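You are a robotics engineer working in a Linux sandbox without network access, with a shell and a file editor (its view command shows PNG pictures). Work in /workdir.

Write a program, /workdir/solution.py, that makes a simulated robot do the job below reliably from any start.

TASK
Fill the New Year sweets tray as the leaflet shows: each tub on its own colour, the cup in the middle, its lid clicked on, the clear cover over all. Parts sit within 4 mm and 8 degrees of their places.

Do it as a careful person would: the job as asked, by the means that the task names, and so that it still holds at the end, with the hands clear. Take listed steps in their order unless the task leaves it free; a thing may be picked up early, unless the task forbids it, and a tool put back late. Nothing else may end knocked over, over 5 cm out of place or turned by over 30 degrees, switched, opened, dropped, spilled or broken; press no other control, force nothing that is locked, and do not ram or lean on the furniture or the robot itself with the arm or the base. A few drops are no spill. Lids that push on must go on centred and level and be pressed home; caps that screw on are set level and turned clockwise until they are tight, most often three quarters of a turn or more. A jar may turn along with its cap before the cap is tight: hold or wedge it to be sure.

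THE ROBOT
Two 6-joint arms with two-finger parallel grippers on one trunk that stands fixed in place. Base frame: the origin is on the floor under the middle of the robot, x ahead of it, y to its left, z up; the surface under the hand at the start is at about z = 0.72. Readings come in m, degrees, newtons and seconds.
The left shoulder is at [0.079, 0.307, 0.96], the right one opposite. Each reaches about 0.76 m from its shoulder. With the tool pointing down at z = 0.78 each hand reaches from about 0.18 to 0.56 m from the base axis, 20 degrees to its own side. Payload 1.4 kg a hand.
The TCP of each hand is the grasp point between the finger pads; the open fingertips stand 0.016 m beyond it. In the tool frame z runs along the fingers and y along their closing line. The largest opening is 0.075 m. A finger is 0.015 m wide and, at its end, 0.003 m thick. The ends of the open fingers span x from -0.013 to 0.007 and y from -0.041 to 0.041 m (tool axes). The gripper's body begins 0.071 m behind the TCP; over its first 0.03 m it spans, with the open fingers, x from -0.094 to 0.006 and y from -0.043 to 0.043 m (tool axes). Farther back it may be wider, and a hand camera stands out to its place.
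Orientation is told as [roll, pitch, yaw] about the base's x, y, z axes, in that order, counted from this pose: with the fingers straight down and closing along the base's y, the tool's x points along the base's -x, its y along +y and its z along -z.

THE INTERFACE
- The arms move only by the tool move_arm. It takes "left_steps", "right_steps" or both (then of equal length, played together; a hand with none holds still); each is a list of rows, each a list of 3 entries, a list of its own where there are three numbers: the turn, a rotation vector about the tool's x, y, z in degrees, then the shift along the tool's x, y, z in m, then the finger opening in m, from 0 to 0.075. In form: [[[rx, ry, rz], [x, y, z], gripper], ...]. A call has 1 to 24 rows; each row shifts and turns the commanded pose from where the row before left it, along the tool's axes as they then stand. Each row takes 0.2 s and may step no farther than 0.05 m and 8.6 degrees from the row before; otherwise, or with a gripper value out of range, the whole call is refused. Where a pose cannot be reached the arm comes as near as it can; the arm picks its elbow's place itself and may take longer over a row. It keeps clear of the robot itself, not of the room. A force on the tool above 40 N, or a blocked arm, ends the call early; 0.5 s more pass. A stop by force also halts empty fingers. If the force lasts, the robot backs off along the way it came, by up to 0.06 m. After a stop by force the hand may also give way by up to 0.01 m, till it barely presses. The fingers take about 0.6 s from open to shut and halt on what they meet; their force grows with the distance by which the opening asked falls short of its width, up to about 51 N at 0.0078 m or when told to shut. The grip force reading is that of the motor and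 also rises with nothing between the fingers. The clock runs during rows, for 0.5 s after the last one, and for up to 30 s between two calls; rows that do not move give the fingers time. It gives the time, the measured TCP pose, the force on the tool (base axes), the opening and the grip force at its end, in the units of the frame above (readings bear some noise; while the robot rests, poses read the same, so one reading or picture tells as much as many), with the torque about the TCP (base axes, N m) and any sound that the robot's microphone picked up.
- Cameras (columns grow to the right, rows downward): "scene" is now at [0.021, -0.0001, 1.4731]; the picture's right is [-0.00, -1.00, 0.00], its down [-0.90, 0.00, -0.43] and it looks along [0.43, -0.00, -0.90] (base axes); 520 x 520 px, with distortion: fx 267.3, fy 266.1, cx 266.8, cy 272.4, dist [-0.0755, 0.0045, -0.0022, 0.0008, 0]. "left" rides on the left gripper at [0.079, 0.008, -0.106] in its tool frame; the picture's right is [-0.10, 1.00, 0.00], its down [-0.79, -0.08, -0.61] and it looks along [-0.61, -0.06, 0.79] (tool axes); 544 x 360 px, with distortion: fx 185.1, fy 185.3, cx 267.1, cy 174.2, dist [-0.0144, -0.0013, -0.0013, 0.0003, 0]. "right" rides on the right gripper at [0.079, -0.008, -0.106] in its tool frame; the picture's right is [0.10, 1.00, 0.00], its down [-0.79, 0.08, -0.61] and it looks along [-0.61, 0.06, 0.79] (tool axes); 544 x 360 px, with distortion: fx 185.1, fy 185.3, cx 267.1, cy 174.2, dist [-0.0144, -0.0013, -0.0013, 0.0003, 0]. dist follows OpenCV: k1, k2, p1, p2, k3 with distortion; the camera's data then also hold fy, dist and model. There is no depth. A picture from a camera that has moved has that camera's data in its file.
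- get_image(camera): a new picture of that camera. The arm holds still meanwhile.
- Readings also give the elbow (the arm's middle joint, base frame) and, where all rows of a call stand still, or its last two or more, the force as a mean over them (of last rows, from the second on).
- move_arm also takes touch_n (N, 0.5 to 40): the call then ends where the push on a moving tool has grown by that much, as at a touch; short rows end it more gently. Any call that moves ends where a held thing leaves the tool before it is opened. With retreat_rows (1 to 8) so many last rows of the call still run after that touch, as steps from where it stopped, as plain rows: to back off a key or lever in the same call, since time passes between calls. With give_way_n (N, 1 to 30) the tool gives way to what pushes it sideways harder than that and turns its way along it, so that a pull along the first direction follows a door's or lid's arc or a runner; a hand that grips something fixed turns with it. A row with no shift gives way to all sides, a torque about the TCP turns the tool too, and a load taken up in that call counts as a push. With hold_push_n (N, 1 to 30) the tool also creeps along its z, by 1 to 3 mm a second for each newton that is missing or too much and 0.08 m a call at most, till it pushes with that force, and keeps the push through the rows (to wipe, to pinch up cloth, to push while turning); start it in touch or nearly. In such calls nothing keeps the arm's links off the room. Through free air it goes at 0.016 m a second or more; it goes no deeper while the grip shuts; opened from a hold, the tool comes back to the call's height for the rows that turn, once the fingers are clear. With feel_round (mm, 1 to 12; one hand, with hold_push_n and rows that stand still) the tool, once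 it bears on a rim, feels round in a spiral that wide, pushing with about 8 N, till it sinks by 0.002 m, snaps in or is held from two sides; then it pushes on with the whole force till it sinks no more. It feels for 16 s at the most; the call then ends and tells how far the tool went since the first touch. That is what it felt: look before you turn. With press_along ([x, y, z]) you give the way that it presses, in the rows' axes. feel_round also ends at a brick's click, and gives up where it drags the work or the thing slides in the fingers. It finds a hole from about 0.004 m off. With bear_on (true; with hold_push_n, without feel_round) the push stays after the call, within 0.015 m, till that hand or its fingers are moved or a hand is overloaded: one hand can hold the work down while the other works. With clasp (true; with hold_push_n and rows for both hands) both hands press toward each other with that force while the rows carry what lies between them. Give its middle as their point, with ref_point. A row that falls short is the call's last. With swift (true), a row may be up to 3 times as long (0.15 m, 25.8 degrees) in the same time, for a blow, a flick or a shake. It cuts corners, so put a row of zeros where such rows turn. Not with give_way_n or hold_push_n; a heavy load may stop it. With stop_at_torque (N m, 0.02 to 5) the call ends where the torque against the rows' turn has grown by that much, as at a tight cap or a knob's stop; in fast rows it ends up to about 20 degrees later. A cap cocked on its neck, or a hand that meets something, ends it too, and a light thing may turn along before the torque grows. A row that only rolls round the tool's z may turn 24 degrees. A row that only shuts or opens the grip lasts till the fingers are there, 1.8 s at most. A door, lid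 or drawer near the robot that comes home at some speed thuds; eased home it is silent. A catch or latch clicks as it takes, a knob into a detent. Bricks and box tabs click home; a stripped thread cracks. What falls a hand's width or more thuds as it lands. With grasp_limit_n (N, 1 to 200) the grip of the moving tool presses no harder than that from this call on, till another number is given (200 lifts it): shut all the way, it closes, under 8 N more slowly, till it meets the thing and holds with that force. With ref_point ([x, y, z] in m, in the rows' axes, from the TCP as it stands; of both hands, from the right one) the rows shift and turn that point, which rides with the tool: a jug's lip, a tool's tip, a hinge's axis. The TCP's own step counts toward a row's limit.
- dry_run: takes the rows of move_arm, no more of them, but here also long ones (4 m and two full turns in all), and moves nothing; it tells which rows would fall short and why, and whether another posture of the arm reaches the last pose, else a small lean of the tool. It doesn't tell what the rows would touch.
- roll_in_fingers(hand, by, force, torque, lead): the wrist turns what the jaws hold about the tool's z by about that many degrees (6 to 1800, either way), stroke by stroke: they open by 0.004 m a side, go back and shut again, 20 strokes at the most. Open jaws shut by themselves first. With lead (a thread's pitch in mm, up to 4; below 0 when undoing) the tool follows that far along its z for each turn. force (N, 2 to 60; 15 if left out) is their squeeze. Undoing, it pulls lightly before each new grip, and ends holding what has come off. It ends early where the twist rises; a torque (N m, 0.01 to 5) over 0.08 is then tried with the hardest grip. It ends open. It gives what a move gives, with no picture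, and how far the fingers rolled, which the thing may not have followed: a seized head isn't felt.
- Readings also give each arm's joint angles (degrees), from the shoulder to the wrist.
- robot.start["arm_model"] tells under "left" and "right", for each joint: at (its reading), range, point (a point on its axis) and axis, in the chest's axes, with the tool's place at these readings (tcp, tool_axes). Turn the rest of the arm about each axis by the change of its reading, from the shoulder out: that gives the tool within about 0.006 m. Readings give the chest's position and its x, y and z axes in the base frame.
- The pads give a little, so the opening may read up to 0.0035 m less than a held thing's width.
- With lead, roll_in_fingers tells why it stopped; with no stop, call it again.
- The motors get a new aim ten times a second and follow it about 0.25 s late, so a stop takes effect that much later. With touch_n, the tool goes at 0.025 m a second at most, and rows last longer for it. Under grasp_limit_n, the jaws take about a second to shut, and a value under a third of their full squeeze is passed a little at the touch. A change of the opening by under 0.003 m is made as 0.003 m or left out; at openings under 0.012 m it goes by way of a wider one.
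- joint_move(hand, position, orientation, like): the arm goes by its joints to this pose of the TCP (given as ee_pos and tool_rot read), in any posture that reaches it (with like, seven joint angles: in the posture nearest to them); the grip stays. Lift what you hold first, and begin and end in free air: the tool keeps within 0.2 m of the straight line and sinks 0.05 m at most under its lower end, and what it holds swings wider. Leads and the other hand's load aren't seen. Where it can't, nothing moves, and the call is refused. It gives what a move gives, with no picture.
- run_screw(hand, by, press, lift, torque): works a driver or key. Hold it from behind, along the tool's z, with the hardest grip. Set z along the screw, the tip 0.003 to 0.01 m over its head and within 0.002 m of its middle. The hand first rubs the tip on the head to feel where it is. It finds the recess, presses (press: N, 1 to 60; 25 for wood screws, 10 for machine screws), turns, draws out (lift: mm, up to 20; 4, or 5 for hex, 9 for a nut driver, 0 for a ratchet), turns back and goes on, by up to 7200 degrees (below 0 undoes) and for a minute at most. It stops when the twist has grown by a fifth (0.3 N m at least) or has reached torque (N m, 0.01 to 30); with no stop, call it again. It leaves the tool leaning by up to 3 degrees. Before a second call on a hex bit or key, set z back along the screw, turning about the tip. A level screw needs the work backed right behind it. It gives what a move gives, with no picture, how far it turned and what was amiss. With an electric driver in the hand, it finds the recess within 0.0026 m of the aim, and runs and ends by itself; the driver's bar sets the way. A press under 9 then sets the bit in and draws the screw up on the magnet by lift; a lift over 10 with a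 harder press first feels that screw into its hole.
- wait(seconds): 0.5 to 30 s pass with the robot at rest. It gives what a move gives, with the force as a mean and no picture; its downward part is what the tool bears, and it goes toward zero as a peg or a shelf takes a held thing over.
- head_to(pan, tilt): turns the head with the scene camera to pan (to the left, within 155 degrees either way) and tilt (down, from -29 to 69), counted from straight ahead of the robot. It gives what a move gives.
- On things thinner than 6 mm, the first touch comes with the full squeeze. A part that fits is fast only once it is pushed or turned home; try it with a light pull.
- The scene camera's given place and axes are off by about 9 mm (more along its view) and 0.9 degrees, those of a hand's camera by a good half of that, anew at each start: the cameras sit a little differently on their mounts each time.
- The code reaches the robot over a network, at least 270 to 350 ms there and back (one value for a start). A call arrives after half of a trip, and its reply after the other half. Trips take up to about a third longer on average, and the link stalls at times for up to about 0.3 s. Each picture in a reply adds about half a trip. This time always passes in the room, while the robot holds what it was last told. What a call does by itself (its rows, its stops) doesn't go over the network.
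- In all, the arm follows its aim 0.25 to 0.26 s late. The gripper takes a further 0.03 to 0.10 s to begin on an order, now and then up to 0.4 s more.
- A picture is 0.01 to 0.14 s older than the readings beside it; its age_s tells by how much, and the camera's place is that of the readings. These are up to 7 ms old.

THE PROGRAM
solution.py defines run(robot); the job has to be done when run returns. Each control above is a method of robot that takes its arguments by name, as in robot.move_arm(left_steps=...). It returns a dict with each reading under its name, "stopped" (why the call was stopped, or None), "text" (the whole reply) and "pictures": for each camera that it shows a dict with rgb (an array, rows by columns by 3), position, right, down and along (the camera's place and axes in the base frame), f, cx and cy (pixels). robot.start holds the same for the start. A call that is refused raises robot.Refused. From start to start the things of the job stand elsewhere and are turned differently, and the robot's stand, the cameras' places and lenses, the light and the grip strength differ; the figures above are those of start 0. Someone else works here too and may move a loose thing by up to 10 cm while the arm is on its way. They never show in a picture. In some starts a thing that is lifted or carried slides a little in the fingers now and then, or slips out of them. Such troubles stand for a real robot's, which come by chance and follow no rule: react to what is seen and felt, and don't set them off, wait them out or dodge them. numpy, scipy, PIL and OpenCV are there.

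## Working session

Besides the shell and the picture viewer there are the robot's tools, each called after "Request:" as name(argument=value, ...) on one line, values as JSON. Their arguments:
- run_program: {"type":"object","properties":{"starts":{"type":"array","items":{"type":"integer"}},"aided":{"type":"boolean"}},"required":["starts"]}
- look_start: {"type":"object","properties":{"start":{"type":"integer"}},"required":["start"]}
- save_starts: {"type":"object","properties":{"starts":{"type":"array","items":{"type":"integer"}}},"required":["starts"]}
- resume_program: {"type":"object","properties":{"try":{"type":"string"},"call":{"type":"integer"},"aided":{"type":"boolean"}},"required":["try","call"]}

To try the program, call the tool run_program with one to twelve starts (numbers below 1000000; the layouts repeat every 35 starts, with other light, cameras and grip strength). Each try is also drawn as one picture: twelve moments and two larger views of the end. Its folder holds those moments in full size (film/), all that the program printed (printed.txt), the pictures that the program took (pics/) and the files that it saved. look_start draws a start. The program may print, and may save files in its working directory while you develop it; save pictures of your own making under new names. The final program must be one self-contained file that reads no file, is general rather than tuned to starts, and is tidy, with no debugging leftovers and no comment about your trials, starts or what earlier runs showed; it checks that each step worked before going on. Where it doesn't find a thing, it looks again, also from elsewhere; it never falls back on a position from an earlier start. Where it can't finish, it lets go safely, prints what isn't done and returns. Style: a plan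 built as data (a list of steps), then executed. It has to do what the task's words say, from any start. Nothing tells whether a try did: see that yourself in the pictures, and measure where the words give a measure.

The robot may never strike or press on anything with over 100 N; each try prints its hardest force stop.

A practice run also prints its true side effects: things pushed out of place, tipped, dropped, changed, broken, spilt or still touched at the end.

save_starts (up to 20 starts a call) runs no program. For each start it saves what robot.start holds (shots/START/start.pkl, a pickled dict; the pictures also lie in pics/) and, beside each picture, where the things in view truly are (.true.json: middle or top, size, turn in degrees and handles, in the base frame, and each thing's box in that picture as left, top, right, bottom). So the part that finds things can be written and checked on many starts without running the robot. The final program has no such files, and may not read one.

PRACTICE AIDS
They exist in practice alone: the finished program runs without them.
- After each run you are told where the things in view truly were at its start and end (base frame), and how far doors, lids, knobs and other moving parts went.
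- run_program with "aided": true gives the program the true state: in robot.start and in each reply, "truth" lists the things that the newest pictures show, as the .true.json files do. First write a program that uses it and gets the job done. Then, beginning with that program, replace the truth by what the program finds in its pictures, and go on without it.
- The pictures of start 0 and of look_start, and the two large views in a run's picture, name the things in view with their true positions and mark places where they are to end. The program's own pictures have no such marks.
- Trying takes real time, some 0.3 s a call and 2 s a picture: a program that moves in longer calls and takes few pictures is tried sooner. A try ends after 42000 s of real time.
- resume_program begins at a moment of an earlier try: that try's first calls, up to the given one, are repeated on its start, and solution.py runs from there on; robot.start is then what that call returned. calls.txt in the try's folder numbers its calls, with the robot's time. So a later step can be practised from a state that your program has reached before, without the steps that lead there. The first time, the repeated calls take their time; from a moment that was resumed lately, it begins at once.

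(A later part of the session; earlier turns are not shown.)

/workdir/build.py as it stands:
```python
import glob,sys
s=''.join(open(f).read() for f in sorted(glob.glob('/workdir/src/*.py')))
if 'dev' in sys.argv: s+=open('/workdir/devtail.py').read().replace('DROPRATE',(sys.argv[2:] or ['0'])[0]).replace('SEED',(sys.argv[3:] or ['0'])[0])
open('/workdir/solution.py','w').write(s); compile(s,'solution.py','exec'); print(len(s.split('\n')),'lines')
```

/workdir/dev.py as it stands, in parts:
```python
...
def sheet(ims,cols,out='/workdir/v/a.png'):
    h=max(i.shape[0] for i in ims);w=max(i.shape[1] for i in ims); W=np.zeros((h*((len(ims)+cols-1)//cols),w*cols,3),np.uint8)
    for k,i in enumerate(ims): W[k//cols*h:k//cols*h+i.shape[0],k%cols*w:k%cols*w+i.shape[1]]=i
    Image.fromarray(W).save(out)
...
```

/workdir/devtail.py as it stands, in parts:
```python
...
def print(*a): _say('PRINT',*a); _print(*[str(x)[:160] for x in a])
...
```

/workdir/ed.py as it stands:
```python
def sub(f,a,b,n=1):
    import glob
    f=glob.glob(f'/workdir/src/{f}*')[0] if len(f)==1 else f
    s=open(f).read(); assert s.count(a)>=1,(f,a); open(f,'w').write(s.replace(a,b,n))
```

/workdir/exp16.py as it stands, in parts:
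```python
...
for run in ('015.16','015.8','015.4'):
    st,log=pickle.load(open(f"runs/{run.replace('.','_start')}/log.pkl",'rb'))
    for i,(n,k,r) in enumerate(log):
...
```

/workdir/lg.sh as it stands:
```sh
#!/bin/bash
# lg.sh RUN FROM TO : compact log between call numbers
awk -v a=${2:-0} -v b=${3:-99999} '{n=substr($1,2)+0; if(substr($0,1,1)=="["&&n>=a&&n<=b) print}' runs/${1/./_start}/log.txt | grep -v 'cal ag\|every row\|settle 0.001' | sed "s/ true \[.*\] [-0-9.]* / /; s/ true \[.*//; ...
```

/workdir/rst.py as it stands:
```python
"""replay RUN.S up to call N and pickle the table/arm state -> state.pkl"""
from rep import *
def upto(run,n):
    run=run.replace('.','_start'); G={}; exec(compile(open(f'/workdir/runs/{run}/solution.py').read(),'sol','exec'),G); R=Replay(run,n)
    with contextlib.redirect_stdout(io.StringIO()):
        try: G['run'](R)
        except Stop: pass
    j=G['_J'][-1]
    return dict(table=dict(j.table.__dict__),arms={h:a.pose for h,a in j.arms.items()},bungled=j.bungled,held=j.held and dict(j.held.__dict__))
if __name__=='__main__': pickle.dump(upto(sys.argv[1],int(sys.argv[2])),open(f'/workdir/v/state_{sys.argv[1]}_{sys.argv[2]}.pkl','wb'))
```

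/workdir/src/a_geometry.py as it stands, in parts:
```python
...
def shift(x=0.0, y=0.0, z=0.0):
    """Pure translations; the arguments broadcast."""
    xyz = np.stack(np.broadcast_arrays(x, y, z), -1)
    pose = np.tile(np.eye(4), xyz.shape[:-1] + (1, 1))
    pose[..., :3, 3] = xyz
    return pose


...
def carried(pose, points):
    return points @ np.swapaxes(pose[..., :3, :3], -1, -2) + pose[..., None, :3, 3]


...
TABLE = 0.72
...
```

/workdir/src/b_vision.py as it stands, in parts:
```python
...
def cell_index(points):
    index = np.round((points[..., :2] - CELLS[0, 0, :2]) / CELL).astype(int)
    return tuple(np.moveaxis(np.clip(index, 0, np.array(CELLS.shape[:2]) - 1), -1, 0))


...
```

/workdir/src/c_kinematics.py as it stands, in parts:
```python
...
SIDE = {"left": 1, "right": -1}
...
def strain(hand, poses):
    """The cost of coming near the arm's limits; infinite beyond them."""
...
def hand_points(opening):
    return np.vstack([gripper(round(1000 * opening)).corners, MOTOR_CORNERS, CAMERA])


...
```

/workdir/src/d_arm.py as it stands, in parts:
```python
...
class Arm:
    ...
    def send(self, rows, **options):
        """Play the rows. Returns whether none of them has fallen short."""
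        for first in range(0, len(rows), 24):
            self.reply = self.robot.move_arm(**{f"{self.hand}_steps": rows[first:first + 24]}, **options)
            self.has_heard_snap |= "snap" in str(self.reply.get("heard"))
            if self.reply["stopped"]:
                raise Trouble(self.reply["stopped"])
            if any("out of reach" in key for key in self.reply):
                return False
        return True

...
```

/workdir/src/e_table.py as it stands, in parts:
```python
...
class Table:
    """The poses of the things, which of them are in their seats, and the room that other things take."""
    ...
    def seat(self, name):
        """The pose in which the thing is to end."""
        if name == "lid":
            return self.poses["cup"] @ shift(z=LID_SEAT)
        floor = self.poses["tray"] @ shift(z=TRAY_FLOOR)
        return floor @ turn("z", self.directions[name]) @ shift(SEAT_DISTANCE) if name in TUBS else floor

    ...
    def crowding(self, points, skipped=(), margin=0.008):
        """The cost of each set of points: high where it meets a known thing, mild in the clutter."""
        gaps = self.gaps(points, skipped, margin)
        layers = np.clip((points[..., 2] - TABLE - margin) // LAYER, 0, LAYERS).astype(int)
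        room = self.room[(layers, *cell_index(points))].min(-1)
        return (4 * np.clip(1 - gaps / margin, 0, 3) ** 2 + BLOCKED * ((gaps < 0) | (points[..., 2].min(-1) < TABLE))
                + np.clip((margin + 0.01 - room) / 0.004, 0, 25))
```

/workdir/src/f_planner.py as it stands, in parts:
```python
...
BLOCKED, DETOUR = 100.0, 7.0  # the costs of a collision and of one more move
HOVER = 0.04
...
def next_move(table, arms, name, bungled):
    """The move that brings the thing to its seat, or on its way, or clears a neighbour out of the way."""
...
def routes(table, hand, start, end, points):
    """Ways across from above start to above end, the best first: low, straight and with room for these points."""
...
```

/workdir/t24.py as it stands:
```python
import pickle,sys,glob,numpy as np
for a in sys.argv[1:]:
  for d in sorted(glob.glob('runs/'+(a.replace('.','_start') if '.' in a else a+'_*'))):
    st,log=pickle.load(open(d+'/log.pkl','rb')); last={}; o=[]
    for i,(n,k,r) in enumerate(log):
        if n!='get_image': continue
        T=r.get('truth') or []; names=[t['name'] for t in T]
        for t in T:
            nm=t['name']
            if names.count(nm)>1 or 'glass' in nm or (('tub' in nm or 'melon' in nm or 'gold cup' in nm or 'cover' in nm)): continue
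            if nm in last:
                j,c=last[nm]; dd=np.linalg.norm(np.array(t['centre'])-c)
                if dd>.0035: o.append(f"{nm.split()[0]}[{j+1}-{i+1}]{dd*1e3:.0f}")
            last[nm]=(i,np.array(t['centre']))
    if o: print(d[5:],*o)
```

View /workdir/v/a.png

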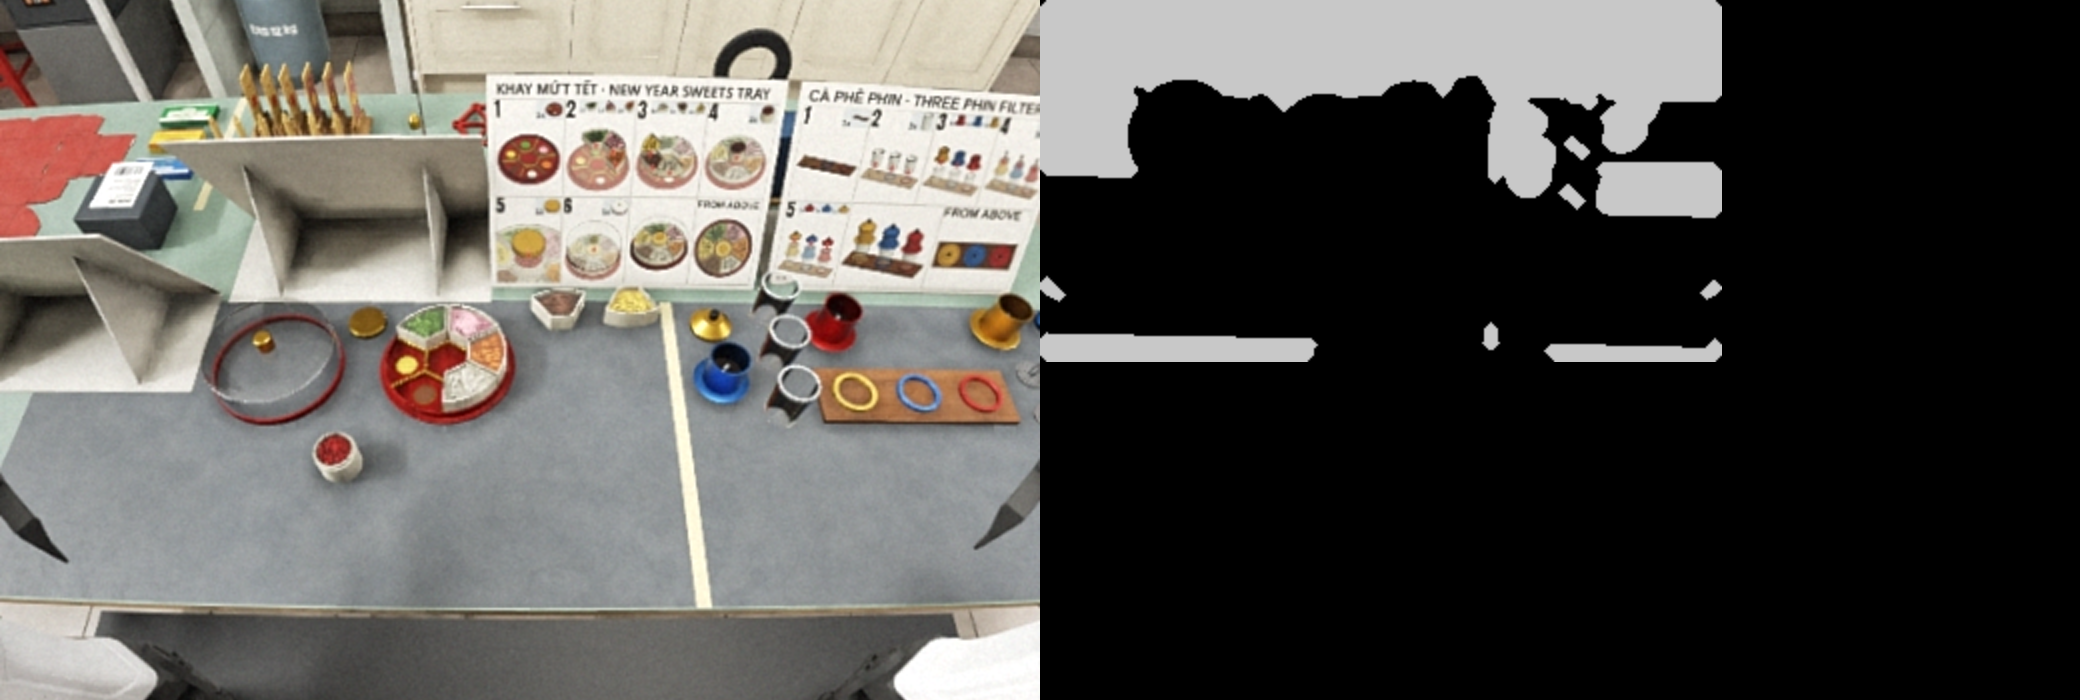

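```bash
cd /workdir && python - <<'E'
from ed import sub
sub('e','''        return (4 * np.clip(1 - gaps / margin, 0, 3) ** 2 + BLOCKED * ((gaps < 0) | (points[..., 2].min(-1) < TABLE))
''','''        collides = (gaps < 0) | (points[..., 2].min(-1) < TABLE - 0.005)
        return (4 * np.clip(1 - gaps / margin, 0, 3) ** 2 + BLOCKED * collides
''')
E
cat > t50.py <<'E'
from dev import *
import sys,types
st=pickle.load(open('v/state_015.16_416.pkl','rb')); T=Table(); T.__dict__.update(st['table'])
arms=[types.SimpleNamespace(hand=h,pose=p) for h,p in st['arms'].items()]
for name in ('brown tub','yellow tub','cup','lid','cover'):
    for k in range(4):
        m=next_move(T,arms,name,[]); print(m.name,m.kind,m.hand,round(m.cost,1),np.degrees(np.arcsin(m.pick[2,1])).round(),m.end[:3,3].round(3))
        T.poses[m.name]=m.end if m.kind!='seat' else T.seat(name)
        if m.kind=='seat': T.seated.add(name); break
E
OMP_NUM_THREADS=1 python t50.py; python build.py dev
```

```text
brown tub drag aside right 30.1 24.0 [ 0.534 -0.036  0.718]
brown tub seat left 3.7 -0.0 [0.001 0.    0.   ]
yellow tub drag aside right 46.8 -24.0 [ 0.54  -0.108  0.72 ]
yellow tub lift aside right 9.5 0.0 [0.36 0.   0.72]
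yellow tub seat left 2.3 0.0 [0.001 0.    0.   ]
cup seat left 3.7 -0.0 [0. 0. 0.]
lid seat left 21.1 -0.0 [0. 0. 0.]
cover seat left 1.6 -0.0 [0. 0. 0.]
1640 lines
```

Request:
run_program(starts=[16,23,6,7,9,13,22,33], aided=true)

```text
start 16: the program ran to its end; ended at 1051 s after 712 calls; force stops 0; side effects: none; picture: runs/017_start16/film.png
truly, at the start (base frame, m): lacquer sweets tray middle [0.564, 0.118, 0.729], turned -89.0 degrees; candied kumquat tub middle [0.417, -0.155, 0.737], turned 4.0 degrees; coconut ribbon tub middle [0.499, -0.079, 0.737], turned 177.0 degrees; pumpkin seed tub middle [0.586, -0.103, 0.737], turned 0.0 degrees; candied ginger tub middle [0.667, -0.155, 0.737], turned -177.0 degrees; candied tamarind tub middle [0.661, -0.046, 0.737], turned 6.0 degrees; lotus seed tub middle [0.388, 0.023, 0.737], turned 56.0 degrees; melon seed cup middle [0.401, 0.252, 0.743], turned 69.0 degrees; clear tray cover middle [0.56, 0.37, 0.759], turned -90.0 degrees; gold cup lid middle [0.645, 0.248, 0.725], turned 180.0 degrees; small coffee glass middle [0.487, -0.36, 0.759], turned -90.0 degrees; coffee serving board middle [0.515, -0.57, 0.729], turned -90.0 degrees; small coffee glass middle [0.575, -0.365, 0.759], turned -90.0 degrees; blue phin cup middle [0.54, -0.28, 0.75], turned -90.0 degrees; red phin cup middle [0.635, -0.465, 0.75], turned -90.0 degrees; small coffee glass middle [0.663, -0.37, 0.759], turned -90.0 degrees
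truly, at the end (base frame, m): lacquer sweets tray middle [0.564, 0.119, 0.729], turned -89.0 degrees; candied kumquat tub middle [0.565, 0.058, 0.744], turned -89.0 degrees; coconut ribbon tub middle [0.617, 0.09, 0.744], turned -29.0 degrees; pumpkin seed tub middle [0.616, 0.149, 0.744], turned 31.0 degrees; candied ginger tub middle [0.563, 0.178, 0.744], turned 91.0 degrees; candied tamarind tub middle [0.512, 0.148, 0.744], turned 151.0 degrees; lotus seed tub middle [0.512, 0.088, 0.744], turned -149.0 degrees; melon seed cup middle [0.566, 0.118, 0.75], turned 48.0 degrees; clear tray cover middle [0.566, 0.119, 0.766], turned -157.0 degrees; gold cup lid middle [0.566, 0.118, 0.773], turned -165.0 degrees; small coffee glass middle [0.487, -0.36, 0.759], turned -90.0 degrees; coffee serving board middle [0.515, -0.57, 0.729], turned -90.0 degrees; small coffee glass middle [0.575, -0.365, 0.759], turned -90.0 degrees; blue phin cup middle [0.54, -0.28, 0.75], turned -90.0 degrees

start 23: the program ran to its end; ended at 759 s after 517 calls; force stops 0; side effects: none; picture: runs/017_start23/film.png
truly, at the start (base frame, m): lacquer sweets tray middle [0.51, -0.07, 0.729], turned -90.0 degrees; candied kumquat tub middle [0.304, -0.365, 0.737], turned -149.0 degrees; coconut ribbon tub middle [0.475, -0.238, 0.737], turned 179.0 degrees; pumpkin seed tub middle [0.314, -0.247, 0.737], turned -135.0 degrees; candied ginger tub middle [0.619, -0.373, 0.737], turned -180.0 degrees; candied tamarind tub middle [0.558, -0.236, 0.737], turned 13.0 degrees; lotus seed tub middle [0.451, -0.36, 0.737], turned 157.0 degrees; melon seed cup middle [0.275, -0.045, 0.743], turned -160.0 degrees; clear tray cover middle [0.51, 0.17, 0.759],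 turned -90.0 degrees; gold cup lid middle [0.595, 0.048, 0.725], turned 180.0 degrees; blue phin cup middle [0.49, -0.48, 0.75], turned -90.0 degrees; small coffee glass middle [0.437, -0.56, 0.759], turned -90.0 degrees
truly, at the end (base frame, m): lacquer sweets tray middle [0.51, -0.07, 0.729], turned -90.0 degrees; candied kumquat tub middle [0.511, -0.13, 0.744], turned -90.0 degrees; coconut ribbon tub middle [0.562, -0.1, 0.744], turned -30.0 degrees; pumpkin seed tub middle [0.562, -0.041, 0.744], turned 30.0 degrees; candied ginger tub middle [0.512, -0.01, 0.744], turned 90.0 degrees; candied tamarind tub middle [0.459, -0.039, 0.744], turned 149.0 degrees; lotus seed tub middle [0.458, -0.1, 0.744], turned -150.0 degrees; melon seed cup middle [0.512, -0.07, 0.75], turned 101.0 degrees; clear tray cover middle [0.511, -0.071, 0.766], turned 176.0 degrees; gold cup lid middle [0.512, -0.07, 0.773], turned 168.0 degrees; brass clamp frame middle [0.233, 0.72, 0.732], turned -90.0 degrees; frame rest middle [0.233, 0.72, 0.725], turned -90.0 degrees; small coffee glass middle [0.437, -0.56, 0.759], turned -90.0 degrees; blue phin cup middle [0.49, -0.48, 0.75], turned -90.0 degrees; small coffee glass middle [0.525, -0.565, 0.759], turned -90.0 degrees; mailer leaflet middle [0.593, 0.492, 0.853], turned 97.0 degrees

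start 6: the program ran to its end; ended at 778 s after 538 calls; force stops 0; side effects: none; picture: runs/017_start6/film.png
truly, at the start (base frame, m): lacquer sweets tray middle [0.46, -0.02, 0.729], turned -90.0 degrees; candied kumquat tub middle [0.443, -0.324, 0.737], turned 83.0 degrees; coconut ribbon tub middle [0.253, 0.112, 0.737], turned 59.0 degrees; pumpkin seed tub middle [0.307, -0.189, 0.737], turned 114.0 degrees; candied ginger tub middle [0.535, -0.319, 0.737], turned -172.0 degrees; candied tamarind tub middle [0.569, -0.194, 0.737], turned -7.0 degrees; lotus seed tub middle [0.463, -0.207, 0.737], turned 142.0 degrees; melon seed cup middle [0.292, -0.004, 0.743], turned 58.0 degrees; clear tray cover middle [0.46, 0.22, 0.759], turned -90.0 degrees; gold cup lid middle [0.545, 0.098, 0.725], turned 180.0 degrees; blue phin cup middle [0.44, -0.43, 0.75], turned -90.0 degrees; small coffee glass middle [0.387, -0.51, 0.759], turned -90.0 degrees; lantern leaflet middle [0.686, 0.12, 0.853], turned 90.0 degrees; gold phin lid middle [0.545, -0.43, 0.737], turned -90.0 degrees; small coffee glass middle [0.475, -0.515, 0.759], turned -90.0 degrees; sweets tray leaflet middle [0.716, -0.3, 0.853], turned -90.0 degrees
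truly, at the end (base frame, m): lacquer sweets tray middle [0.46, -0.02, 0.729], turned -90.0 degrees; candied kumquat tub middle [0.461, -0.081, 0.744], turned -90.0 degrees; coconut ribbon tub middle [0.511, -0.05, 0.744], turned -30.0 degrees; pumpkin seed tub middle [0.512, 0.01, 0.744], turned 30.0 degrees; candied ginger tub middle [0.46, 0.04, 0.744], turned 90.0 degrees; candied tamarind tub middle [0.408, 0.009, 0.744], turned 150.0 degrees; lotus seed tub middle [0.408, -0.051, 0.744], turned -150.0 degrees; melon seed cup middle [0.459, -0.02, 0.75], turned 22.0 degrees; clear tray cover middle [0.461, -0.022, 0.766], turned 171.0 degrees; gold cup lid middle [0.459, -0.02, 0.773], turned -172.0 degrees; small coffee glass middle [0.387, -0.51, 0.759], turned -90.0 degrees; blue phin cup middle [0.44, -0.43, 0.75], turned -90.0 degrees; small coffee glass middle [0.475, -0.515, 0.759], turned -90.0 degrees; mailer leaflet middle [0.517, 0.555, 0.853], turned 90.0 degrees; coffee serving board middle [0.415, -0.72, 0.729], turned -90.0 degrees; gold phin lid middle [0.545, -0.43, 0.737], turned -90.0 degrees

start 7: the program ran to its end; ended at 770 s after 514 calls; force stops 0; side effects: none; picture: runs/017_start7/film.png
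truly, at the start (base frame, m): lacquer sweets tray middle [0.46, 0.03, 0.729], turned -90.0 degrees; candied kumquat tub middle [0.39, -0.251, 0.737], turned 4.0 degrees; coconut ribbon tub middle [0.282, -0.073, 0.737], turned -17.0 degrees; pumpkin seed tub middle [0.562, -0.247, 0.737], turned 168.0 degrees; candied ginger tub middle [0.221, -0.221, 0.737], turned -161.0 degrees; candied tamarind tub middle [0.491, -0.129, 0.737], turned 176.0 degrees; lotus seed tub middle [0.478, -0.273, 0.737], turned -173.0 degrees; melon seed cup middle [0.316, 0.054, 0.743], turned -74.0 degrees; clear tray cover middle [0.461, 0.278, 0.759], turned -91.0 degrees; gold cup lid middle [0.545, 0.148, 0.725], turned 180.0 degrees; blue phin cup middle [0.44, -0.38, 0.75], turned -90.0 degrees; small coffee glass middle [0.387, -0.46, 0.759], turned -90.0 degrees; gold phin lid middle [0.545, -0.38, 0.737], turned -90.0 degrees; small coffee glass middle [0.475, -0.465, 0.759], turned -90.0 degrees; small coffee glass middle [0.563, -0.47, 0.759], turned -90.0 degrees; sweets tray leaflet middle [0.716, -0.25, 0.853], turned -90.0 degrees
truly, at the end (base frame, m): lacquer sweets tray middle [0.46, 0.03, 0.729], turned -90.0 degrees; candied kumquat tub middle [0.461, -0.031, 0.744], turned -90.0 degrees; coconut ribbon tub middle [0.512, -0.001, 0.744], turned -30.0 degrees; pumpkin seed tub middle [0.511, 0.059, 0.744], turned 30.0 degrees; candied ginger tub middle [0.461, 0.09, 0.744], turned 90.0 degrees; candied tamarind tub middle [0.408, 0.059, 0.744], turned 150.0 degrees; lotus seed tub middle [0.409, -0.001, 0.744], turned -149.0 degrees; melon seed cup middle [0.459, 0.029, 0.75], turned -80.0 degrees; clear tray cover middle [0.46, 0.029, 0.766], turned 90.0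 degrees; gold cup lid middle [0.459, 0.029, 0.773], turned -170.0 degrees; small coffee glass middle [0.387, -0.46, 0.759], turned -90.0 degrees; blue phin cup middle [0.44, -0.38, 0.75], turned -90.0 degrees; small coffee glass middle [0.475, -0.465, 0.759], turned -90.0 degrees; coffee serving board middle [0.415, -0.67, 0.729], turned -90.0 degrees; mailer leaflet middle [0.517, 0.605, 0.853], turned 90.0 degrees; red phin cup middle [0.535, -0.565, 0.75], turned -90.0 degrees

start 9: the program ran to its end; ended at 925 s after 628 calls; force stops 0; side effects: none; picture: runs/017_start9/film.png
truly, at the start (base frame, m): lacquer sweets tray middle [0.51, -0.07, 0.729], turned -90.0 degrees; candied kumquat tub middle [0.334, -0.385, 0.737], turned 56.0 degrees; coconut ribbon tub middle [0.485, -0.243, 0.737], turned -6.0 degrees; pumpkin seed tub middle [0.321, -0.162, 0.737], turned -177.0 degrees; candied ginger tub middle [0.612, -0.373, 0.737], turned -172.0 degrees; candied tamarind tub middle [0.619, -0.238, 0.737], turned -9.0 degrees; lotus seed tub middle [0.453, -0.374, 0.737], turned 179.0 degrees; melon seed cup middle [0.365, 0.026, 0.743], turned -76.0 degrees; clear tray cover middle [0.501, 0.172, 0.759], turned -90.0 degrees; gold cup lid middle [0.595, 0.048, 0.725], turned 180.0 degrees; small coffee glass middle [0.437, -0.56, 0.759], turned -90.0 degrees; blue phin cup middle [0.49, -0.48, 0.75], turned -90.0 degrees; small coffee glass middle [0.525, -0.565, 0.759], turned -90.0 degrees; coffee serving board middle [0.465, -0.77, 0.729], turned -90.0 degrees; red phin cup middle [0.585, -0.665, 0.75], turned -90.0 degrees; small coffee glass middle [0.613, -0.57, 0.759], turned -90.0 degrees
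truly, at the end (base frame, m): lacquer sweets tray middle [0.51, -0.07, 0.729], turned -90.0 degrees; candied kumquat tub middle [0.51, -0.131, 0.744], turned -90.0 degrees; coconut ribbon tub middle [0.561, -0.1, 0.744], turned -30.0 degrees; pumpkin seed tub middle [0.562, -0.04, 0.744], turned 29.0 degrees; candied ginger tub middle [0.51, -0.01, 0.744], turned 90.0 degrees; candied tamarind tub middle [0.458, -0.041, 0.744], turned 151.0 degrees; lotus seed tub middle [0.458, -0.101, 0.744], turned -150.0 degrees; melon seed cup middle [0.511, -0.071, 0.75], turned -15.0 degrees; clear tray cover middle [0.511, -0.072, 0.766], turned 177.0 degrees; gold cup lid middle [0.511, -0.071, 0.773], turned 116.0 degrees; brass clamp frame middle [0.233, 0.72, 0.732], turned -90.0 degrees; frame rest middle [0.233, 0.72, 0.725], turned -90.0 degrees; small coffee glass middle [0.437, -0.56, 0.759], turned -90.0 degrees; blue phin cup middle [0.49, -0.48, 0.75], turned -90.0 degrees; small coffee glass middle [0.525, -0.565, 0.759], turned -90.0 degrees; mailer leaflet middle [0.567, 0.505, 0.853], turned 90.0 degrees

start 13: the program ran to its end; ended at 936 s after 604 calls; force stops 0; side effects: none; picture: runs/017_start13/film.png
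truly, at the start (base frame, m): lacquer sweets tray middle [0.56, -0.07, 0.729], turned -90.0 degrees; candied kumquat tub middle [0.357, -0.166, 0.737], turned -48.0 degrees; coconut ribbon tub middle [0.488, -0.26, 0.737], turned 172.0 degrees; pumpkin seed tub middle [0.573, -0.249, 0.737], turned 7.0 degrees; candied ginger tub middle [0.661, -0.327, 0.737], turned -164.0 degrees; candied tamarind tub middle [0.358, -0.279, 0.737], turned -82.0 degrees; lotus seed tub middle [0.5, -0.38, 0.737], turned 177.0 degrees; melon seed cup middle [0.395, -0.04, 0.743], turned -117.0 degrees; clear tray cover middle [0.565, 0.177, 0.759], turned -88.0 degrees; gold cup lid middle [0.383, 0.057, 0.725], turned -65.0 degrees; blue phin cup middle [0.54, -0.48, 0.75], turned -90.0 degrees; small coffee glass middle [0.487, -0.56, 0.759], turned -90.0 degrees; mailer leaflet middle [0.617, 0.505, 0.853], turned 90.0 degrees; small coffee glass middle [0.575, -0.565, 0.759], turned -90.0 degrees; brass clamp frame middle [0.283, 0.72, 0.732], turned -90.0 degrees; frame rest middle [0.283, 0.72, 0.725], turned -90.0 degrees
truly, at the end (base frame, m): lacquer sweets tray middle [0.56, -0.07, 0.729], turned -90.0 degrees; candied kumquat tub middle [0.56, -0.131, 0.744], turned -90.0 degrees; coconut ribbon tub middle [0.612, -0.1, 0.744], turned -30.0 degrees; pumpkin seed tub middle [0.612, -0.041, 0.744], turned 30.0 degrees; candied ginger tub middle [0.56, -0.01, 0.744], turned 91.0 degrees; candied tamarind tub middle [0.508, -0.041, 0.744], turned 150.0 degrees; lotus seed tub middle [0.508, -0.101, 0.744], turned -150.0 degrees; melon seed cup middle [0.56, -0.071, 0.75], turned -29.0 degrees; clear tray cover middle [0.562, -0.071, 0.766], turned -160.0 degrees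; gold cup lid middle [0.56, -0.071, 0.773], turned -2.0 degrees; brass clamp frame middle [0.283, 0.72, 0.732], turned -90.0 degrees; frame rest middle [0.283, 0.72, 0.725], turned -90.0 degrees; small coffee glass middle [0.487, -0.56, 0.759], turned -90.0 degrees; blue phin cup middle [0.54, -0.48, 0.75], turned -90.0 degrees

start 22: the program ran to its end; ended at 888 s after 619 calls; force stops 0; side effects: none; picture: runs/017_start22/film.png
truly, at the start (base frame, m): lacquer sweets tray middle [0.51, 0.08, 0.729], turned -90.0 degrees; candied kumquat tub middle [0.316, 0.059, 0.737], turned 105.0 degrees; coconut ribbon tub middle [0.341, -0.09, 0.737], turned -85.0 degrees; pumpkin seed tub middle [0.337, -0.246, 0.737], turned -89.0 degrees; candied ginger tub middle [0.607, -0.214, 0.737], turned -179.0 degrees; candied tamarind tub middle [0.613, -0.107, 0.737], turned 11.0 degrees; lotus seed tub middle [0.502, -0.073, 0.737], turned -75.0 degrees; melon seed cup middle [0.313, 0.158, 0.743], turned 94.0 degrees; clear tray cover middle [0.44, 0.33, 0.759], turned -91.0 degrees; gold cup lid middle [0.593, 0.223, 0.725], turned -176.0 degrees; small coffee glass middle [0.437, -0.41, 0.759], turned -90.0 degrees; small coffee glass middle [0.525, -0.415, 0.759], turned -90.0 degrees; blue phin cup middle [0.49, -0.33, 0.75], turned -90.0 degrees; coffee serving board middle [0.465, -0.62, 0.729], turned -90.0 degrees; red phin cup middle [0.585, -0.515, 0.75], turned -90.0 degrees; small coffee glass middle [0.613, -0.42, 0.759], turned -90.0 degrees
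truly, at the end (base frame, m): lacquer sweets tray middle [0.51, 0.08, 0.729], turned -90.0 degrees; candied kumquat tub middle [0.511, 0.02, 0.744], turned -89.0 degrees; coconut ribbon tub middle [0.562, 0.051, 0.744], turned -30.0 degrees; pumpkin seed tub middle [0.561, 0.11, 0.744], turned 30.0 degrees; candied ginger tub middle [0.511, 0.14, 0.744], turned 90.0 degrees; candied tamarind tub middle [0.458, 0.11, 0.744], turned 150.0 degrees; lotus seed tub middle [0.458, 0.05, 0.744], turned -150.0 degrees; melon seed cup middle [0.511, 0.079, 0.75], turned 12.0 degrees; clear tray cover middle [0.51, 0.079, 0.766], turned 161.0 degrees; gold cup lid middle [0.511, 0.079, 0.773], turned 82.0 degrees; small coffee glass middle [0.437, -0.41, 0.759], turned -90.0 degrees; coffee serving board middle [0.465, -0.62, 0.729], turned -90.0 degrees; blue phin cup middle [0.49, -0.33, 0.75], turned -90.0 degrees; small coffee glass middle [0.525, -0.415, 0.759], turned -90.0 degrees; red phin cup middle [0.585, -0.515, 0.75], turned -90.0 degrees

start 33: the program ran to its end; ended at 875 s after 602 calls; force stops 0; side effects: none; picture: runs/017_start33/film.png
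truly, at the start (base frame, m): lacquer sweets tray middle [0.51, 0.13, 0.729], turned -90.0 degrees; candied kumquat tub middle [0.366, -0.121, 0.737], turned -35.0 degrees; coconut ribbon tub middle [0.341, -0.007, 0.737], turned 55.0 degrees; pumpkin seed tub middle [0.5, -0.039, 0.737], turned -7.0 degrees; candied ginger tub middle [0.607, -0.185, 0.737], turned 14.0 degrees; candied tamarind tub middle [0.603, -0.077, 0.737], turned 10.0 degrees; lotus seed tub middle [0.505, -0.168, 0.737], turned 153.0 degrees; melon seed cup middle [0.35, 0.205, 0.743], turned 89.0 degrees; clear tray cover middle [0.428, 0.361, 0.759], turned 179.0 degrees; gold cup lid middle [0.577, 0.337, 0.725], turned 88.0 degrees; blue phin cup middle [0.49, -0.28, 0.75], turned -90.0 degrees; small coffee glass middle [0.437, -0.36, 0.759], turned -90.0 degrees; small coffee glass middle [0.525, -0.365, 0.759], turned -90.0 degrees; gold phin lid middle [0.595, -0.28, 0.737], turned -90.0 degrees
truly, at the end (base frame, m): lacquer sweets tray middle [0.51, 0.13, 0.729], turned -90.0 degrees; candied kumquat tub middle [0.51, 0.07, 0.744], turned -90.0 degrees; coconut ribbon tub middle [0.563, 0.099, 0.744], turned -30.0 degrees; pumpkin seed tub middle [0.563, 0.16, 0.744], turned 30.0 degrees; candied ginger tub middle [0.511, 0.19, 0.744], turned 90.0 degrees; candied tamarind tub middle [0.459, 0.161, 0.744], turned 150.0 degrees; lotus seed tub middle [0.459, 0.1, 0.744], turned -150.0 degrees; melon seed cup middle [0.51, 0.129, 0.75], turned -92.0 degrees; clear tray cover middle [0.51, 0.129, 0.766], turned 9.0 degrees; gold cup lid middle [0.51, 0.129, 0.773], turned -3.0 degrees; small coffee glass middle [0.437, -0.36, 0.759], turned -90.0 degrees; coffee serving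 board middle [0.465, -0.57, 0.729], turned -90.0 degrees; small coffee glass middle [0.525, -0.365, 0.759], turned -90.0 degrees; blue phin cup middle [0.49, -0.28, 0.75], turned -90.0 degrees
place cup: stopped in row 6 (left hand): the held thing left the tool; the commanded pose is now the measured one
```

```bash
cd /workdir && OMP_NUM_THREADS=1 timeout 500 python t24.py 017; for s in 16 23 6 7 9 13 22 33; do echo "== $s"; grep -c survey runs/017_start$s/log.txt; grep 'PRINT\|look_for\|!!' runs/017_start$s/log.txt | grep -v 'every row' | cut -c1-170; done
```

```text
017_start23 mailer[388-434]29 bamboo[318-469]42
017_start6 lantern[419-428]4
017_start7 lantern[394-405]5
017_start9 bamboo[407-472]42
== 16
18
[658]    !! {'heard': 'snap'}
== 23
13
[455]    !! {'heard': 'snap'}
== 6
14
[489]    !! {'heard': 'snap'}
== 7
13
[461]    !! {'heard': 'snap'}
== 9
16
[572]    !! {'heard': 'snap'}
== 13
15
[543]    !! {'heard': 'snap'}
== 22
16
[568]    !! {'heard': 'snap'}
== 33
16
[445]    !! {'stopped': 'stopped in row 6 (left hand): the held thing left the tool; the commanded pose is now the measured one'}
[445] PRINT place cup: stopped in row 6 (left hand): the held thing left the tool; the commanded pose is now the measured one
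[549]    !! {'heard': 'snap'}
```

```bash
cd /workdir && ./lg.sh 017.23 90 330 | grep -v 'measure .* tub True.*tilt [0-9.]*/0$' | cut -c1-130 | head -70
```

```text
[93]    sink [-0.8,-0.3,-0.5,-0.1,0.2,-0.2] [-7.0,-3.0,-0.2]
[98]  tray 0.92 err [3.3,5.8,2.1] yaw 0.8 tilt 0.4/0
[98]  measure green tub True 0.95 err [3.0,7.0,1.6] yaw 1.3 tilt 0.8/0 off [-0.1,-0.4,0.0,-0.0,-0.5,0.5]
[104] == survey t None cpu 29 seated 1 missing []
[104] plan pink tub seat right lean 25 cant -0 tilt 8 cost 8.4 
[108]  measure pink tub True 0.98 err [2.8,2.0,-0.6] yaw 1.3 tilt 0.4/0 
[108]  measure brown tub True 0.95 err [3.2,2.6,-1.4] yaw 1.4 tilt 0.2/0 
[108]  measure white tub True 0.62 err [4.4,-0.7,-0.4] yaw 0.8 tilt 0.2/0 
[108] plan pink tub seat right lean 25 cant -0 tilt 8 cost 7.5 
[117]    sink [-0.7,0.4,0.8,0.2,0.3,0.2] [-3.1,-0.8,0.2]
[118]    shut 0.0524 7.9
[124]  grip 0.72 err [3.1,6.6,1.0] yaw 0.7 tilt 8.2/8 slid [0.2,-1.0,1.1,0.2,0.0,0.7]
[124]  tray 0.77 err [3.1,6.2,1.0] yaw 0.8 tilt 0.2/0
[134]    sink [-0.4,0.2,0.3,0.0,0.1,0.0] [-4.7,-1.1,1.7]
[139]  tray 0.76 err [4.1,5.4,1.4] yaw 0.8 tilt 0.4/0
[139]  measure pink tub True 0.94 err [5.1,6.6,0.7] yaw 0.5 tilt 0.4/0 off [-0.7,0.1,-0.3,-0.4,0.0,-0.2]
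[146] == survey t None cpu 34 seated 2 missing []
[146] plan orange tub seat right lean 15 cant -0 tilt 0 cost 1.4 
[151]  measure orange tub True 0.88 err [4.8,-0.7,-1.5] yaw 0.6 tilt 0.5/0 
[151] plan orange tub seat right lean 20 cant -0 tilt 0 cost 1.6 
[160]    sink [-1.0,-0.1,0.2,-0.2,-0.4,-0.1] [0.8,-0.2,1.7]
[161]    shut 0.0524 7.6
[166]  grip 0.68 err [3.2,4.8,0.7] yaw 0.5 tilt 0.6/0 slid [0.5,-0.1,0.9,0.0,-0.2,0.3]
[166]  tray 0.86 err [3.5,4.9,0.8] yaw 0.8 tilt 0.2/0
[176]    sink [-0.1,-0.6,0.8,0.0,-0.2,0.0] [-1.3,-0.4,1.5]
[181]  tray 0.78 err [3.9,3.6,0.7] yaw 0.7 tilt 0.1/0
[181]  measure orange tub True 0.97 err [4.6,3.6,0.3] yaw 0.9 tilt 0.4/0 off [-0.2,-0.2,0.3,-0.4,0.1,0.2]
[186] == survey t None cpu 38 seated 3 missing []
[186] plan white tub seat right lean 10 cant 0 tilt 0 cost 3.5 
[191]  measure white tub True 0.98 err [6.1,3.4,-1.4] yaw 0.4 tilt 0.0/0 
[191] plan white tub seat right lean 10 cant -0 tilt 0 cost 1.6 
[201]    sink [-0.3,-0.4,0.3,-0.1,0.3,0.0] [0.7,0.2,0.7]
[202]    shut 0.0524 7.5
[209]  grip 0.87 err [2.4,4.9,0.0] yaw 0.9 tilt 0.3/1 slid [-0.1,1.5,0.8,-0.1,-0.2,-0.2]
[209]  tray 0.94 err [2.0,5.8,0.1] yaw 1.2 tilt 0.2/0
[221]    sink [0.3,0.7,1.0,-0.0,0.0,0.1] [-0.9,-0.3,1.6]
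[226]  tray 0.93 err [2.0,6.2,0.6] yaw 1.3 tilt 0.3/0
[226]  measure white tub True 0.95 err [2.3,4.9,0.4] yaw 0.8 tilt 0.3/0 off [0.3,-0.1,0.4,0.4,-0.0,-0.5]
[231] == survey t None cpu 42 seated 4 missing []
[231] plan brown tub seat right lean 20 cant -0 tilt 0 cost 2.7 
[235]  measure brown tub True 1.0 err [4.4,4.3,-0.3] yaw 1.3 tilt 0.1/0 
[235]  measure yellow tub True 0.61 err [7.4,4.3,-0.5] yaw 1.3 tilt 0.1/0 
[235] plan brown tub seat right lean 30 cant -0 tilt 0 cost 2.0 
[244]    sink [0.5,-1.7,0.3,-0.0,-0.3,-0.1] [2.4,-0.4,-0.1]
[245]    shut 0.0524 7.7
[254]  grip 0.76 err [1.8,4.7,0.8] yaw 1.1 tilt 0.3/1 slid [-0.3,-0.1,1.4,-0.2,-0.1,0.8]
[254]  tray 0.86 err [3.1,6.9,1.1] yaw 1.0 tilt 0.3/0
[264]    sink [0.7,-0.9,0.9,-0.1,-0.1,-0.1] [0.0,0.4,0.2]
[268]  tray 0.84 err [3.9,5.3,1.2] yaw 0.9 tilt 0.3/0
[268]  measure brown tub True 0.91 err [4.0,5.2,0.3] yaw 1.1 tilt 0.6/0 off [0.2,-1.9,-0.3,-0.4,-0.1,-0.7]
[273] == survey t None cpu 47 seated 5 missing []
[273] plan yellow tub drag aside right lean 20 cant 13 tilt 0 cost 25.4 
[277]  measure yellow tub True 0.94 err [6.9,3.2,0.4] yaw 0.9 tilt 0.4/0 
[277] plan yellow tub drag aside right lean 20 cant 13 tilt 0 cost 24.1 
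[285]    sink [0.2,-1.0,1.0,-0.1,-0.1,0.1] [-8.6,0.3,0.9]
[286]    shut 0.0558 8.4
[288]    sink [-0.2,0.3,1.0,-0.3,-0.2,-0.0] [0.8,-1.2,1.7]
[292]  measure yellow tub True 0.94 err [5.2,2.1,-0.3] yaw 0.6 tilt 0.3/0 
[296] == survey t None cpu 51 seated 5 missing []
[296] plan yellow tub seat right lean 20 cant 0 tilt 0 cost 6.5 
[301]  measure yellow tub True 0.98 err [5.6,5.6,-0.1] yaw 0.9 tilt 0.2/0 
[301] plan yellow tub seat right lean 20 cant 0 tilt 0 cost 3.9 
[310]    sink [-0.3,0.2,1.1,0.0,-0.2,0.0] [1.3,0.3,0.3]
[311]    shut 0.0524 8.2
[318]  grip 0.66 err [2.6,2.4,2.4] yaw 1.1 tilt 1.3/1 slid [0.0,2.0,1.1,0.3,-0.8,0.1]
[318]  tray 0.87 err [5.2,2.7,1.8] yaw 1.1 tilt 0.6/0
```

```bash
cd /workdir && python - <<'E'
import pickle,numpy as np
for s in (23,9):
    st,log=pickle.load(open(f'runs/017_start{s}/log.pkl','rb'))
    seen=set()
    for i,(n,k,r) in enumerate(log):
        for t in r.get('truth') or []:
            if ('bamboo' in t['name'] or 'mailer' in t['name'] or 'lantern' in t['name']):
                key=(t['name'],tuple(t['centre']))
                if key not in seen: seen.add(key); print(s,i+1,t['name'],t['centre'],t.get('size'),t.get('yaw'))
E
./lg.sh 017.23 385 440 | cut -c1-130
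```

```text
23 5 mailer leaflet [0.567, 0.505, 0.853] [0.42, 0.193, 0.265] 90.0
23 14 lantern leaflet [0.736, 0.07, 0.853] [0.42, 0.193, 0.265] 90.0
23 85 lantern base [0.938, -0.02, 0.822] [0.166, 0.144, 0.204] 90.0
23 85 bamboo post [0.925, 0.12, 0.797] [0.012, 0.012, 0.131] 180.0
23 390 mailer leaflet [0.593, 0.492, 0.853] [0.42, 0.193, 0.265] 97.0
23 390 bamboo post [0.925, 0.204, 0.797] [0.012, 0.012, 0.131] 180.0
23 390 bamboo post [0.925, 0.162, 0.797] [0.012, 0.012, 0.131] 180.0
9 9 mailer leaflet [0.567, 0.505, 0.853] [0.42, 0.193, 0.265] 90.0
9 13 lantern leaflet [0.736, 0.07, 0.853] [0.42, 0.193, 0.265] 90.0
9 87 lantern base [0.938, -0.02, 0.822] [0.166, 0.144, 0.204] 90.0
9 87 bamboo post [0.925, 0.12, 0.797] [0.012, 0.012, 0.131] 180.0
9 471 bamboo post [0.925, 0.162, 0.797] [0.012, 0.012, 0.131] 180.0
9 474 bamboo post [0.925, 0.204, 0.797] [0.012, 0.012, 0.131] 180.0
[388] == survey t None cpu 58 seated 7 missing []
[388] plan lid seat left lean 25 cant -0 tilt 0 cost 24.3 
[396]  measure lid True 0.93 err [-0.3,6.7,1.2] yaw 0.0 tilt 0.2/0 
[396] plan lid seat left lean 25 cant -0 tilt 0 cost 22.1 
[406]    sink [0.1,-0.3,0.9,0.2,0.2,-0.2] [-8.8,4.5,1.9]
[407]    shut 0.0556 10.2
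[415]  grip 0.9 err [1.6,5.8,0.9] yaw 0.0 tilt 0.9/1 slid [-0.3,-0.5,-0.0,1.0,0.1,0.0]
[415]  tray 0.95 err [3.4,3.9,1.4] yaw 1.1 tilt 0.1/0
[425]    sink [-0.9,0.4,1.0,0.2,0.1,0.1] [-5.1,4.9,3.0]
[430]  tray 0.95 err [3.8,5.4,0.7] yaw 1.2 tilt 0.2/0
[430]  measure lid True 0.95 err [3.2,5.7,0.1] yaw 0.0 tilt 1.7/0 off [0.0,-0.3,1.7,-1.3,-0.8,-0.1]
[434] == survey t None cpu 61 seated 8 missing []
[435]    shut 0.0 39.3
```

```bash
cd /workdir && cat > t51.py <<'E'
from dev import *
import sys
run,a,b=sys.argv[1].split(':'); st,log=pickle.load(open(f"runs/{run.replace('.','_start')}/log.pkl",'rb'))
for i in range(int(a),int(b)):
    n,k,r=log[i]
    for h in SIDE:
        if f'{h}_steps' in k and n=='move_arm': print(i+1,h,len(k[f'{h}_steps']),r[f'{h}_ee_pos'],r[f'{h}_tool_rot'],r[f'{h}_contact_force'],'elbow',r[f'{h}_elbow'],r[f'{h}_joint angles'],[(t['centre'],t['yaw']) for t in r.get('truth') or [] if 'mailer' in t['name']])
    if n!='move_arm': print(i+1,n,k.get('camera'),[(t['centre'],t['yaw']) for t in r.get('truth') or [] if 'mailer' in t['name']])
E
python t51.py 017.23:383:398; echo; grep -n 'plan lid' runs/017_start9/log.txt runs/017_start23/log.txt; ls runs/017_start23/pics | grep scene | tr '\n' ' '
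```

```text
384 dry_run None [([0.567, 0.505, 0.853], 90.0)]
385 right 24 [0.1967, -0.4322, 0.9206] [-0.3, -0.4, -53.0] [0.0, 1.3, -1.0] elbow [0.0508, -0.291, 1.2219] [-45.5, -7.1, 0.0, 124.8, 62.0, 90.4, 7.5] [([0.567, 0.505, 0.853], 90.0)]
386 right 2 [0.1641, -0.4629, 0.9284] [-0.1, 1.5, -54.3] [0.2, 2.2, -1.9] elbow [0.0591, -0.2979, 1.2228] [-56.7, -4.9, 0.0, 121.4, 65.0, 90.1, -2.4] [([0.567, 0.505, 0.853], 90.0)]
387 right 1 [0.1663, -0.4667, 0.9318] [0.0, 1.4, -54.3] [-0.2, 1.4, -1.0] elbow [0.0599, -0.301, 1.2231] [-56.8, -4.2, 0.0, 119.9, 65.7, 90.1, -2.5] [([0.567, 0.505, 0.853], 90.0)]
388 get_image scene [([0.567, 0.505, 0.853], 90.0)]
389 dry_run None [([0.567, 0.505, 0.853], 90.0)]
390 left 24 [0.5451, 0.1929, 0.8412] [-0.2, -17.4, 8.0] [5.3, -0.6, -0.7] elbow [0.2749, 0.251, 1.1319] [12.7, 49.5, 0.0, 65.1, 49.0, 95.9, 19.8] [([0.593, 0.492, 0.853], 97.0)]
391 left 11 [0.5956, 0.0437, 0.7874] [0.7, -27.1, -17.5] [-6.0, 3.5, 1.2] elbow [0.3051, 0.1791, 1.0359] [26.3, 73.2, 0.0, 33.8, 46.3, 94.7, 7.9] []
392 left 1 [0.594, 0.0415, 0.7895] [0.8, -26.7, -17.8] [5.8, -2.8, -0.6] elbow [0.305, 0.1781, 1.0339] [26.6, 73.8, 0.0, 32.2, 47.7, 94.7, 7.9] []
393 left 1 [0.5909, 0.044, 0.78] [1.1, -26.0, -18.3] [8.8, -4.7, -0.8] elbow [0.305, 0.1781, 1.0339] [26.5, 73.8, 0.0, 34.1, 46.5, 94.7, 7.4] []
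394 left 1 [0.591, 0.0436, 0.7834] [1.4, -26.3, -18.7] [6.5, -3.2, -0.4] elbow [0.3031, 0.178, 1.0382] [26.6, 72.9, 0.0, 35.3, 45.9, 94.9, 7.1] []
395 left 1 [0.594, 0.0417, 0.7868] [1.3, -27.2, -18.6] [-3.4, 1.8, -0.8] elbow [0.3031, 0.178, 1.0382] [26.7, 72.9, 0.0, 34.7, 45.7, 94.9, 7.2] []
396 get_image left []
397 left 2 [0.5895, 0.0451, 0.7815] [1.5, -26.1, -33.0] [-2.1, 0.4, -0.8] elbow [0.3038, 0.1832, 1.0429] [25.7, 71.6, 0.0, 38.2, 44.1, 88.3, -6.6] []
398 left 1 [0.5914, 0.046, 0.7785] [1.8, -26.7, -33.5] [-0.2, 0.3, 1.0] elbow [0.303, 0.1839, 1.0452] [25.6, 71.2, 0.0, 40.0, 42.2, 88.2, -7.1] []

runs/017_start9/log.txt:135:[472] plan lid seat left lean 30 cant -0 tilt 0 cost 11.5 pick [594.3, 51.0, 741.0] q [-27.0, 73.0, 46.0, 34.0, -13.0, -24.0]
runs/017_start9/log.txt:137:[477] plan lid lift aside left lean 25 cant 0 tilt 0 cost 25.2 pick [592.1, 54.0, 740.9] q [-25.0, 78.0, 35.0, 43.0, -4.0, -9.0]
runs/017_start9/log.txt:143:[514] plan lid seat right lean 15 cant -0 tilt 0 cost 1.9 pick [335.5, 0.2, 742.3] q [47.0, 46.0, 95.0, 39.0, 15.0, 92.0]
runs/017_start9/log.txt:145:[518] plan lid seat right lean 15 cant -0 tilt 0 cost 0.8 pick [339.0, 1.3, 740.9] q [47.0, 47.0, 95.0, 39.0, 15.0, 91.0]
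runs/017_start23/log.txt:118:[388] plan lid seat left lean 25 cant -0 tilt 0 cost 24.3 pick [591.9, 54.1, 741.2] q [-25.0, 77.0, 36.0, 42.0, -4.0, -9.0]
runs/017_start23/log.txt:120:[396] plan lid seat left lean 25 cant -0 tilt 0 cost 22.1 pick [590.0, 57.4, 741.9] q [-24.0, 75.0, 41.0, 39.0, 2.0, 5.0]
000_scene.json 000_scene.png 013_scene.json 013_scene.png 084_scene.json 084_scene.png 085_scene.json 085_scene.png 128_scene.json 128_scene.png 175_scene.json 175_scene.png 218_scene.json 218_scene.png 266_scene.json 266_scene.png 310_scene.json 310_scene.png 334_scene.json 334_scene.png 382_scene.json 382_scene.png 430_scene.json 430_scene.png 477_scene.json 477_scene.png 509_scene.json 509_scene.png 562_scene.json 562_scene.png 
```

```bash
cd /workdir && OMP_NUM_THREADS=1 timeout 550 python rst.py 017.23 389 && cat > t52.py <<'E'
from dev import *
import sys,types
st=pickle.load(open('v/state_017.23_389.pkl','rb')); T=Table(); T.__dict__.update(st['table'])
arms=[types.SimpleNamespace(hand=h,pose=p) for h,p in st['arms'].items()]
m=next_move(T,arms,'lid',st['bungled'][:-1]); print(m.kind,m.hand,m.cost)
pts=hand_points(.075)
W=routes(T,'left',st['arms']['left'],shift(z=HOVER)@m.pick,pts)
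for w in W[:4]:
    print(w[::5,:3,3].round(2).tolist()); print(' strain',(np.minimum(strain('left',w),60)/2).round().astype(int)); print(' crowd',T.crowding(carried(w,pts),margin=.016).round().astype(int))
im=np.array(Image.open('runs/017_start23/pics/430_scene.png').convert('RGB'))
im=cv2.resize(im,None,fx=1.6,fy=1.6,interpolation=cv2.INTER_CUBIC)
R=((T.room[:10]<0).sum(0)*25).astype(np.uint8); R=np.dstack([R]*3)
for p in W[0][:,:3,3]: R[cell_index(p)]=(255,0,0)
sheet([im[50:650],cv2.resize(R[::-1,::-1],None,fx=2.5,fy=2.5,interpolation=cv2.INTER_NEAREST)],2)
E
OMP_NUM_THREADS=1 python t52.py
```

```text
seat left 24.30609710871762
[[0.17, 0.47, 0.93], [0.3, 0.39, 0.91], [0.42, 0.32, 0.88], [0.51, 0.24, 0.85], [0.56, 0.17, 0.83], [0.58, 0.11, 0.8]]
 strain [0 0 0 0 0 0 0 0 0 0 0 0 0 0 0 0 0 0 0 0 0 0 0 0 0 1 1 1 1 2]
 crowd [14 12  6  2  0  0  0  4 10 12 14 16 18 21 18 14 10  4  0  3  6  8  8  8  9 11 13 13 13 15]
[[0.17, 0.47, 0.93], [0.23, 0.4, 0.91], [0.3, 0.33, 0.89], [0.37, 0.26, 0.87], [0.44, 0.19, 0.85], [0.53, 0.11, 0.82]]
 strain [ 0  0  0  0  0  0  0  0  0  0  0  0  0  0  0  0  0  0  0  0  0  0  0  0  0  0  0  0  0 30]
 crowd [14 12  8  3  0  0  0  0  0  0  0  0  0  0  0  0  0  2  4  1  0  0  0  0  0  0  0  3  9 14]
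[[0.17, 0.47, 0.93], [0.23, 0.4, 0.91], [0.3, 0.33, 0.88], [0.37, 0.26, 0.86], [0.44, 0.19, 0.84], [0.53, 0.11, 0.81]]
 strain [ 0  0  0  0  0  0  0  0  0  0  0  0  0  0  0  0  0  0  0  0  0  0  0  0  0  0  0  0  0 30]
 crowd [14 12  8  3  0  0  0  0  0  0  0  0  0  0  0  0  0  2  4  1  0  0  0  2  4  0  0  4 11 14]
[[0.17, 0.47, 0.93], [0.24, 0.4, 0.91], [0.31, 0.33, 0.89], [0.39, 0.26, 0.87], [0.46, 0.18, 0.85], [0.53, 0.11, 0.82]]
 strain [ 0  0  0  0  0  0  0  0  0  0  0  0  0  0  0  0  0  0  0  0  0  0  0  0  0  0  0  0  1 30]
 crowd [14 12  8  3  0  0  0  0  0  0  0  0  0  0  0  1  4  8  4  0  0  0  0  0  0  0  0  4  9 14]
```

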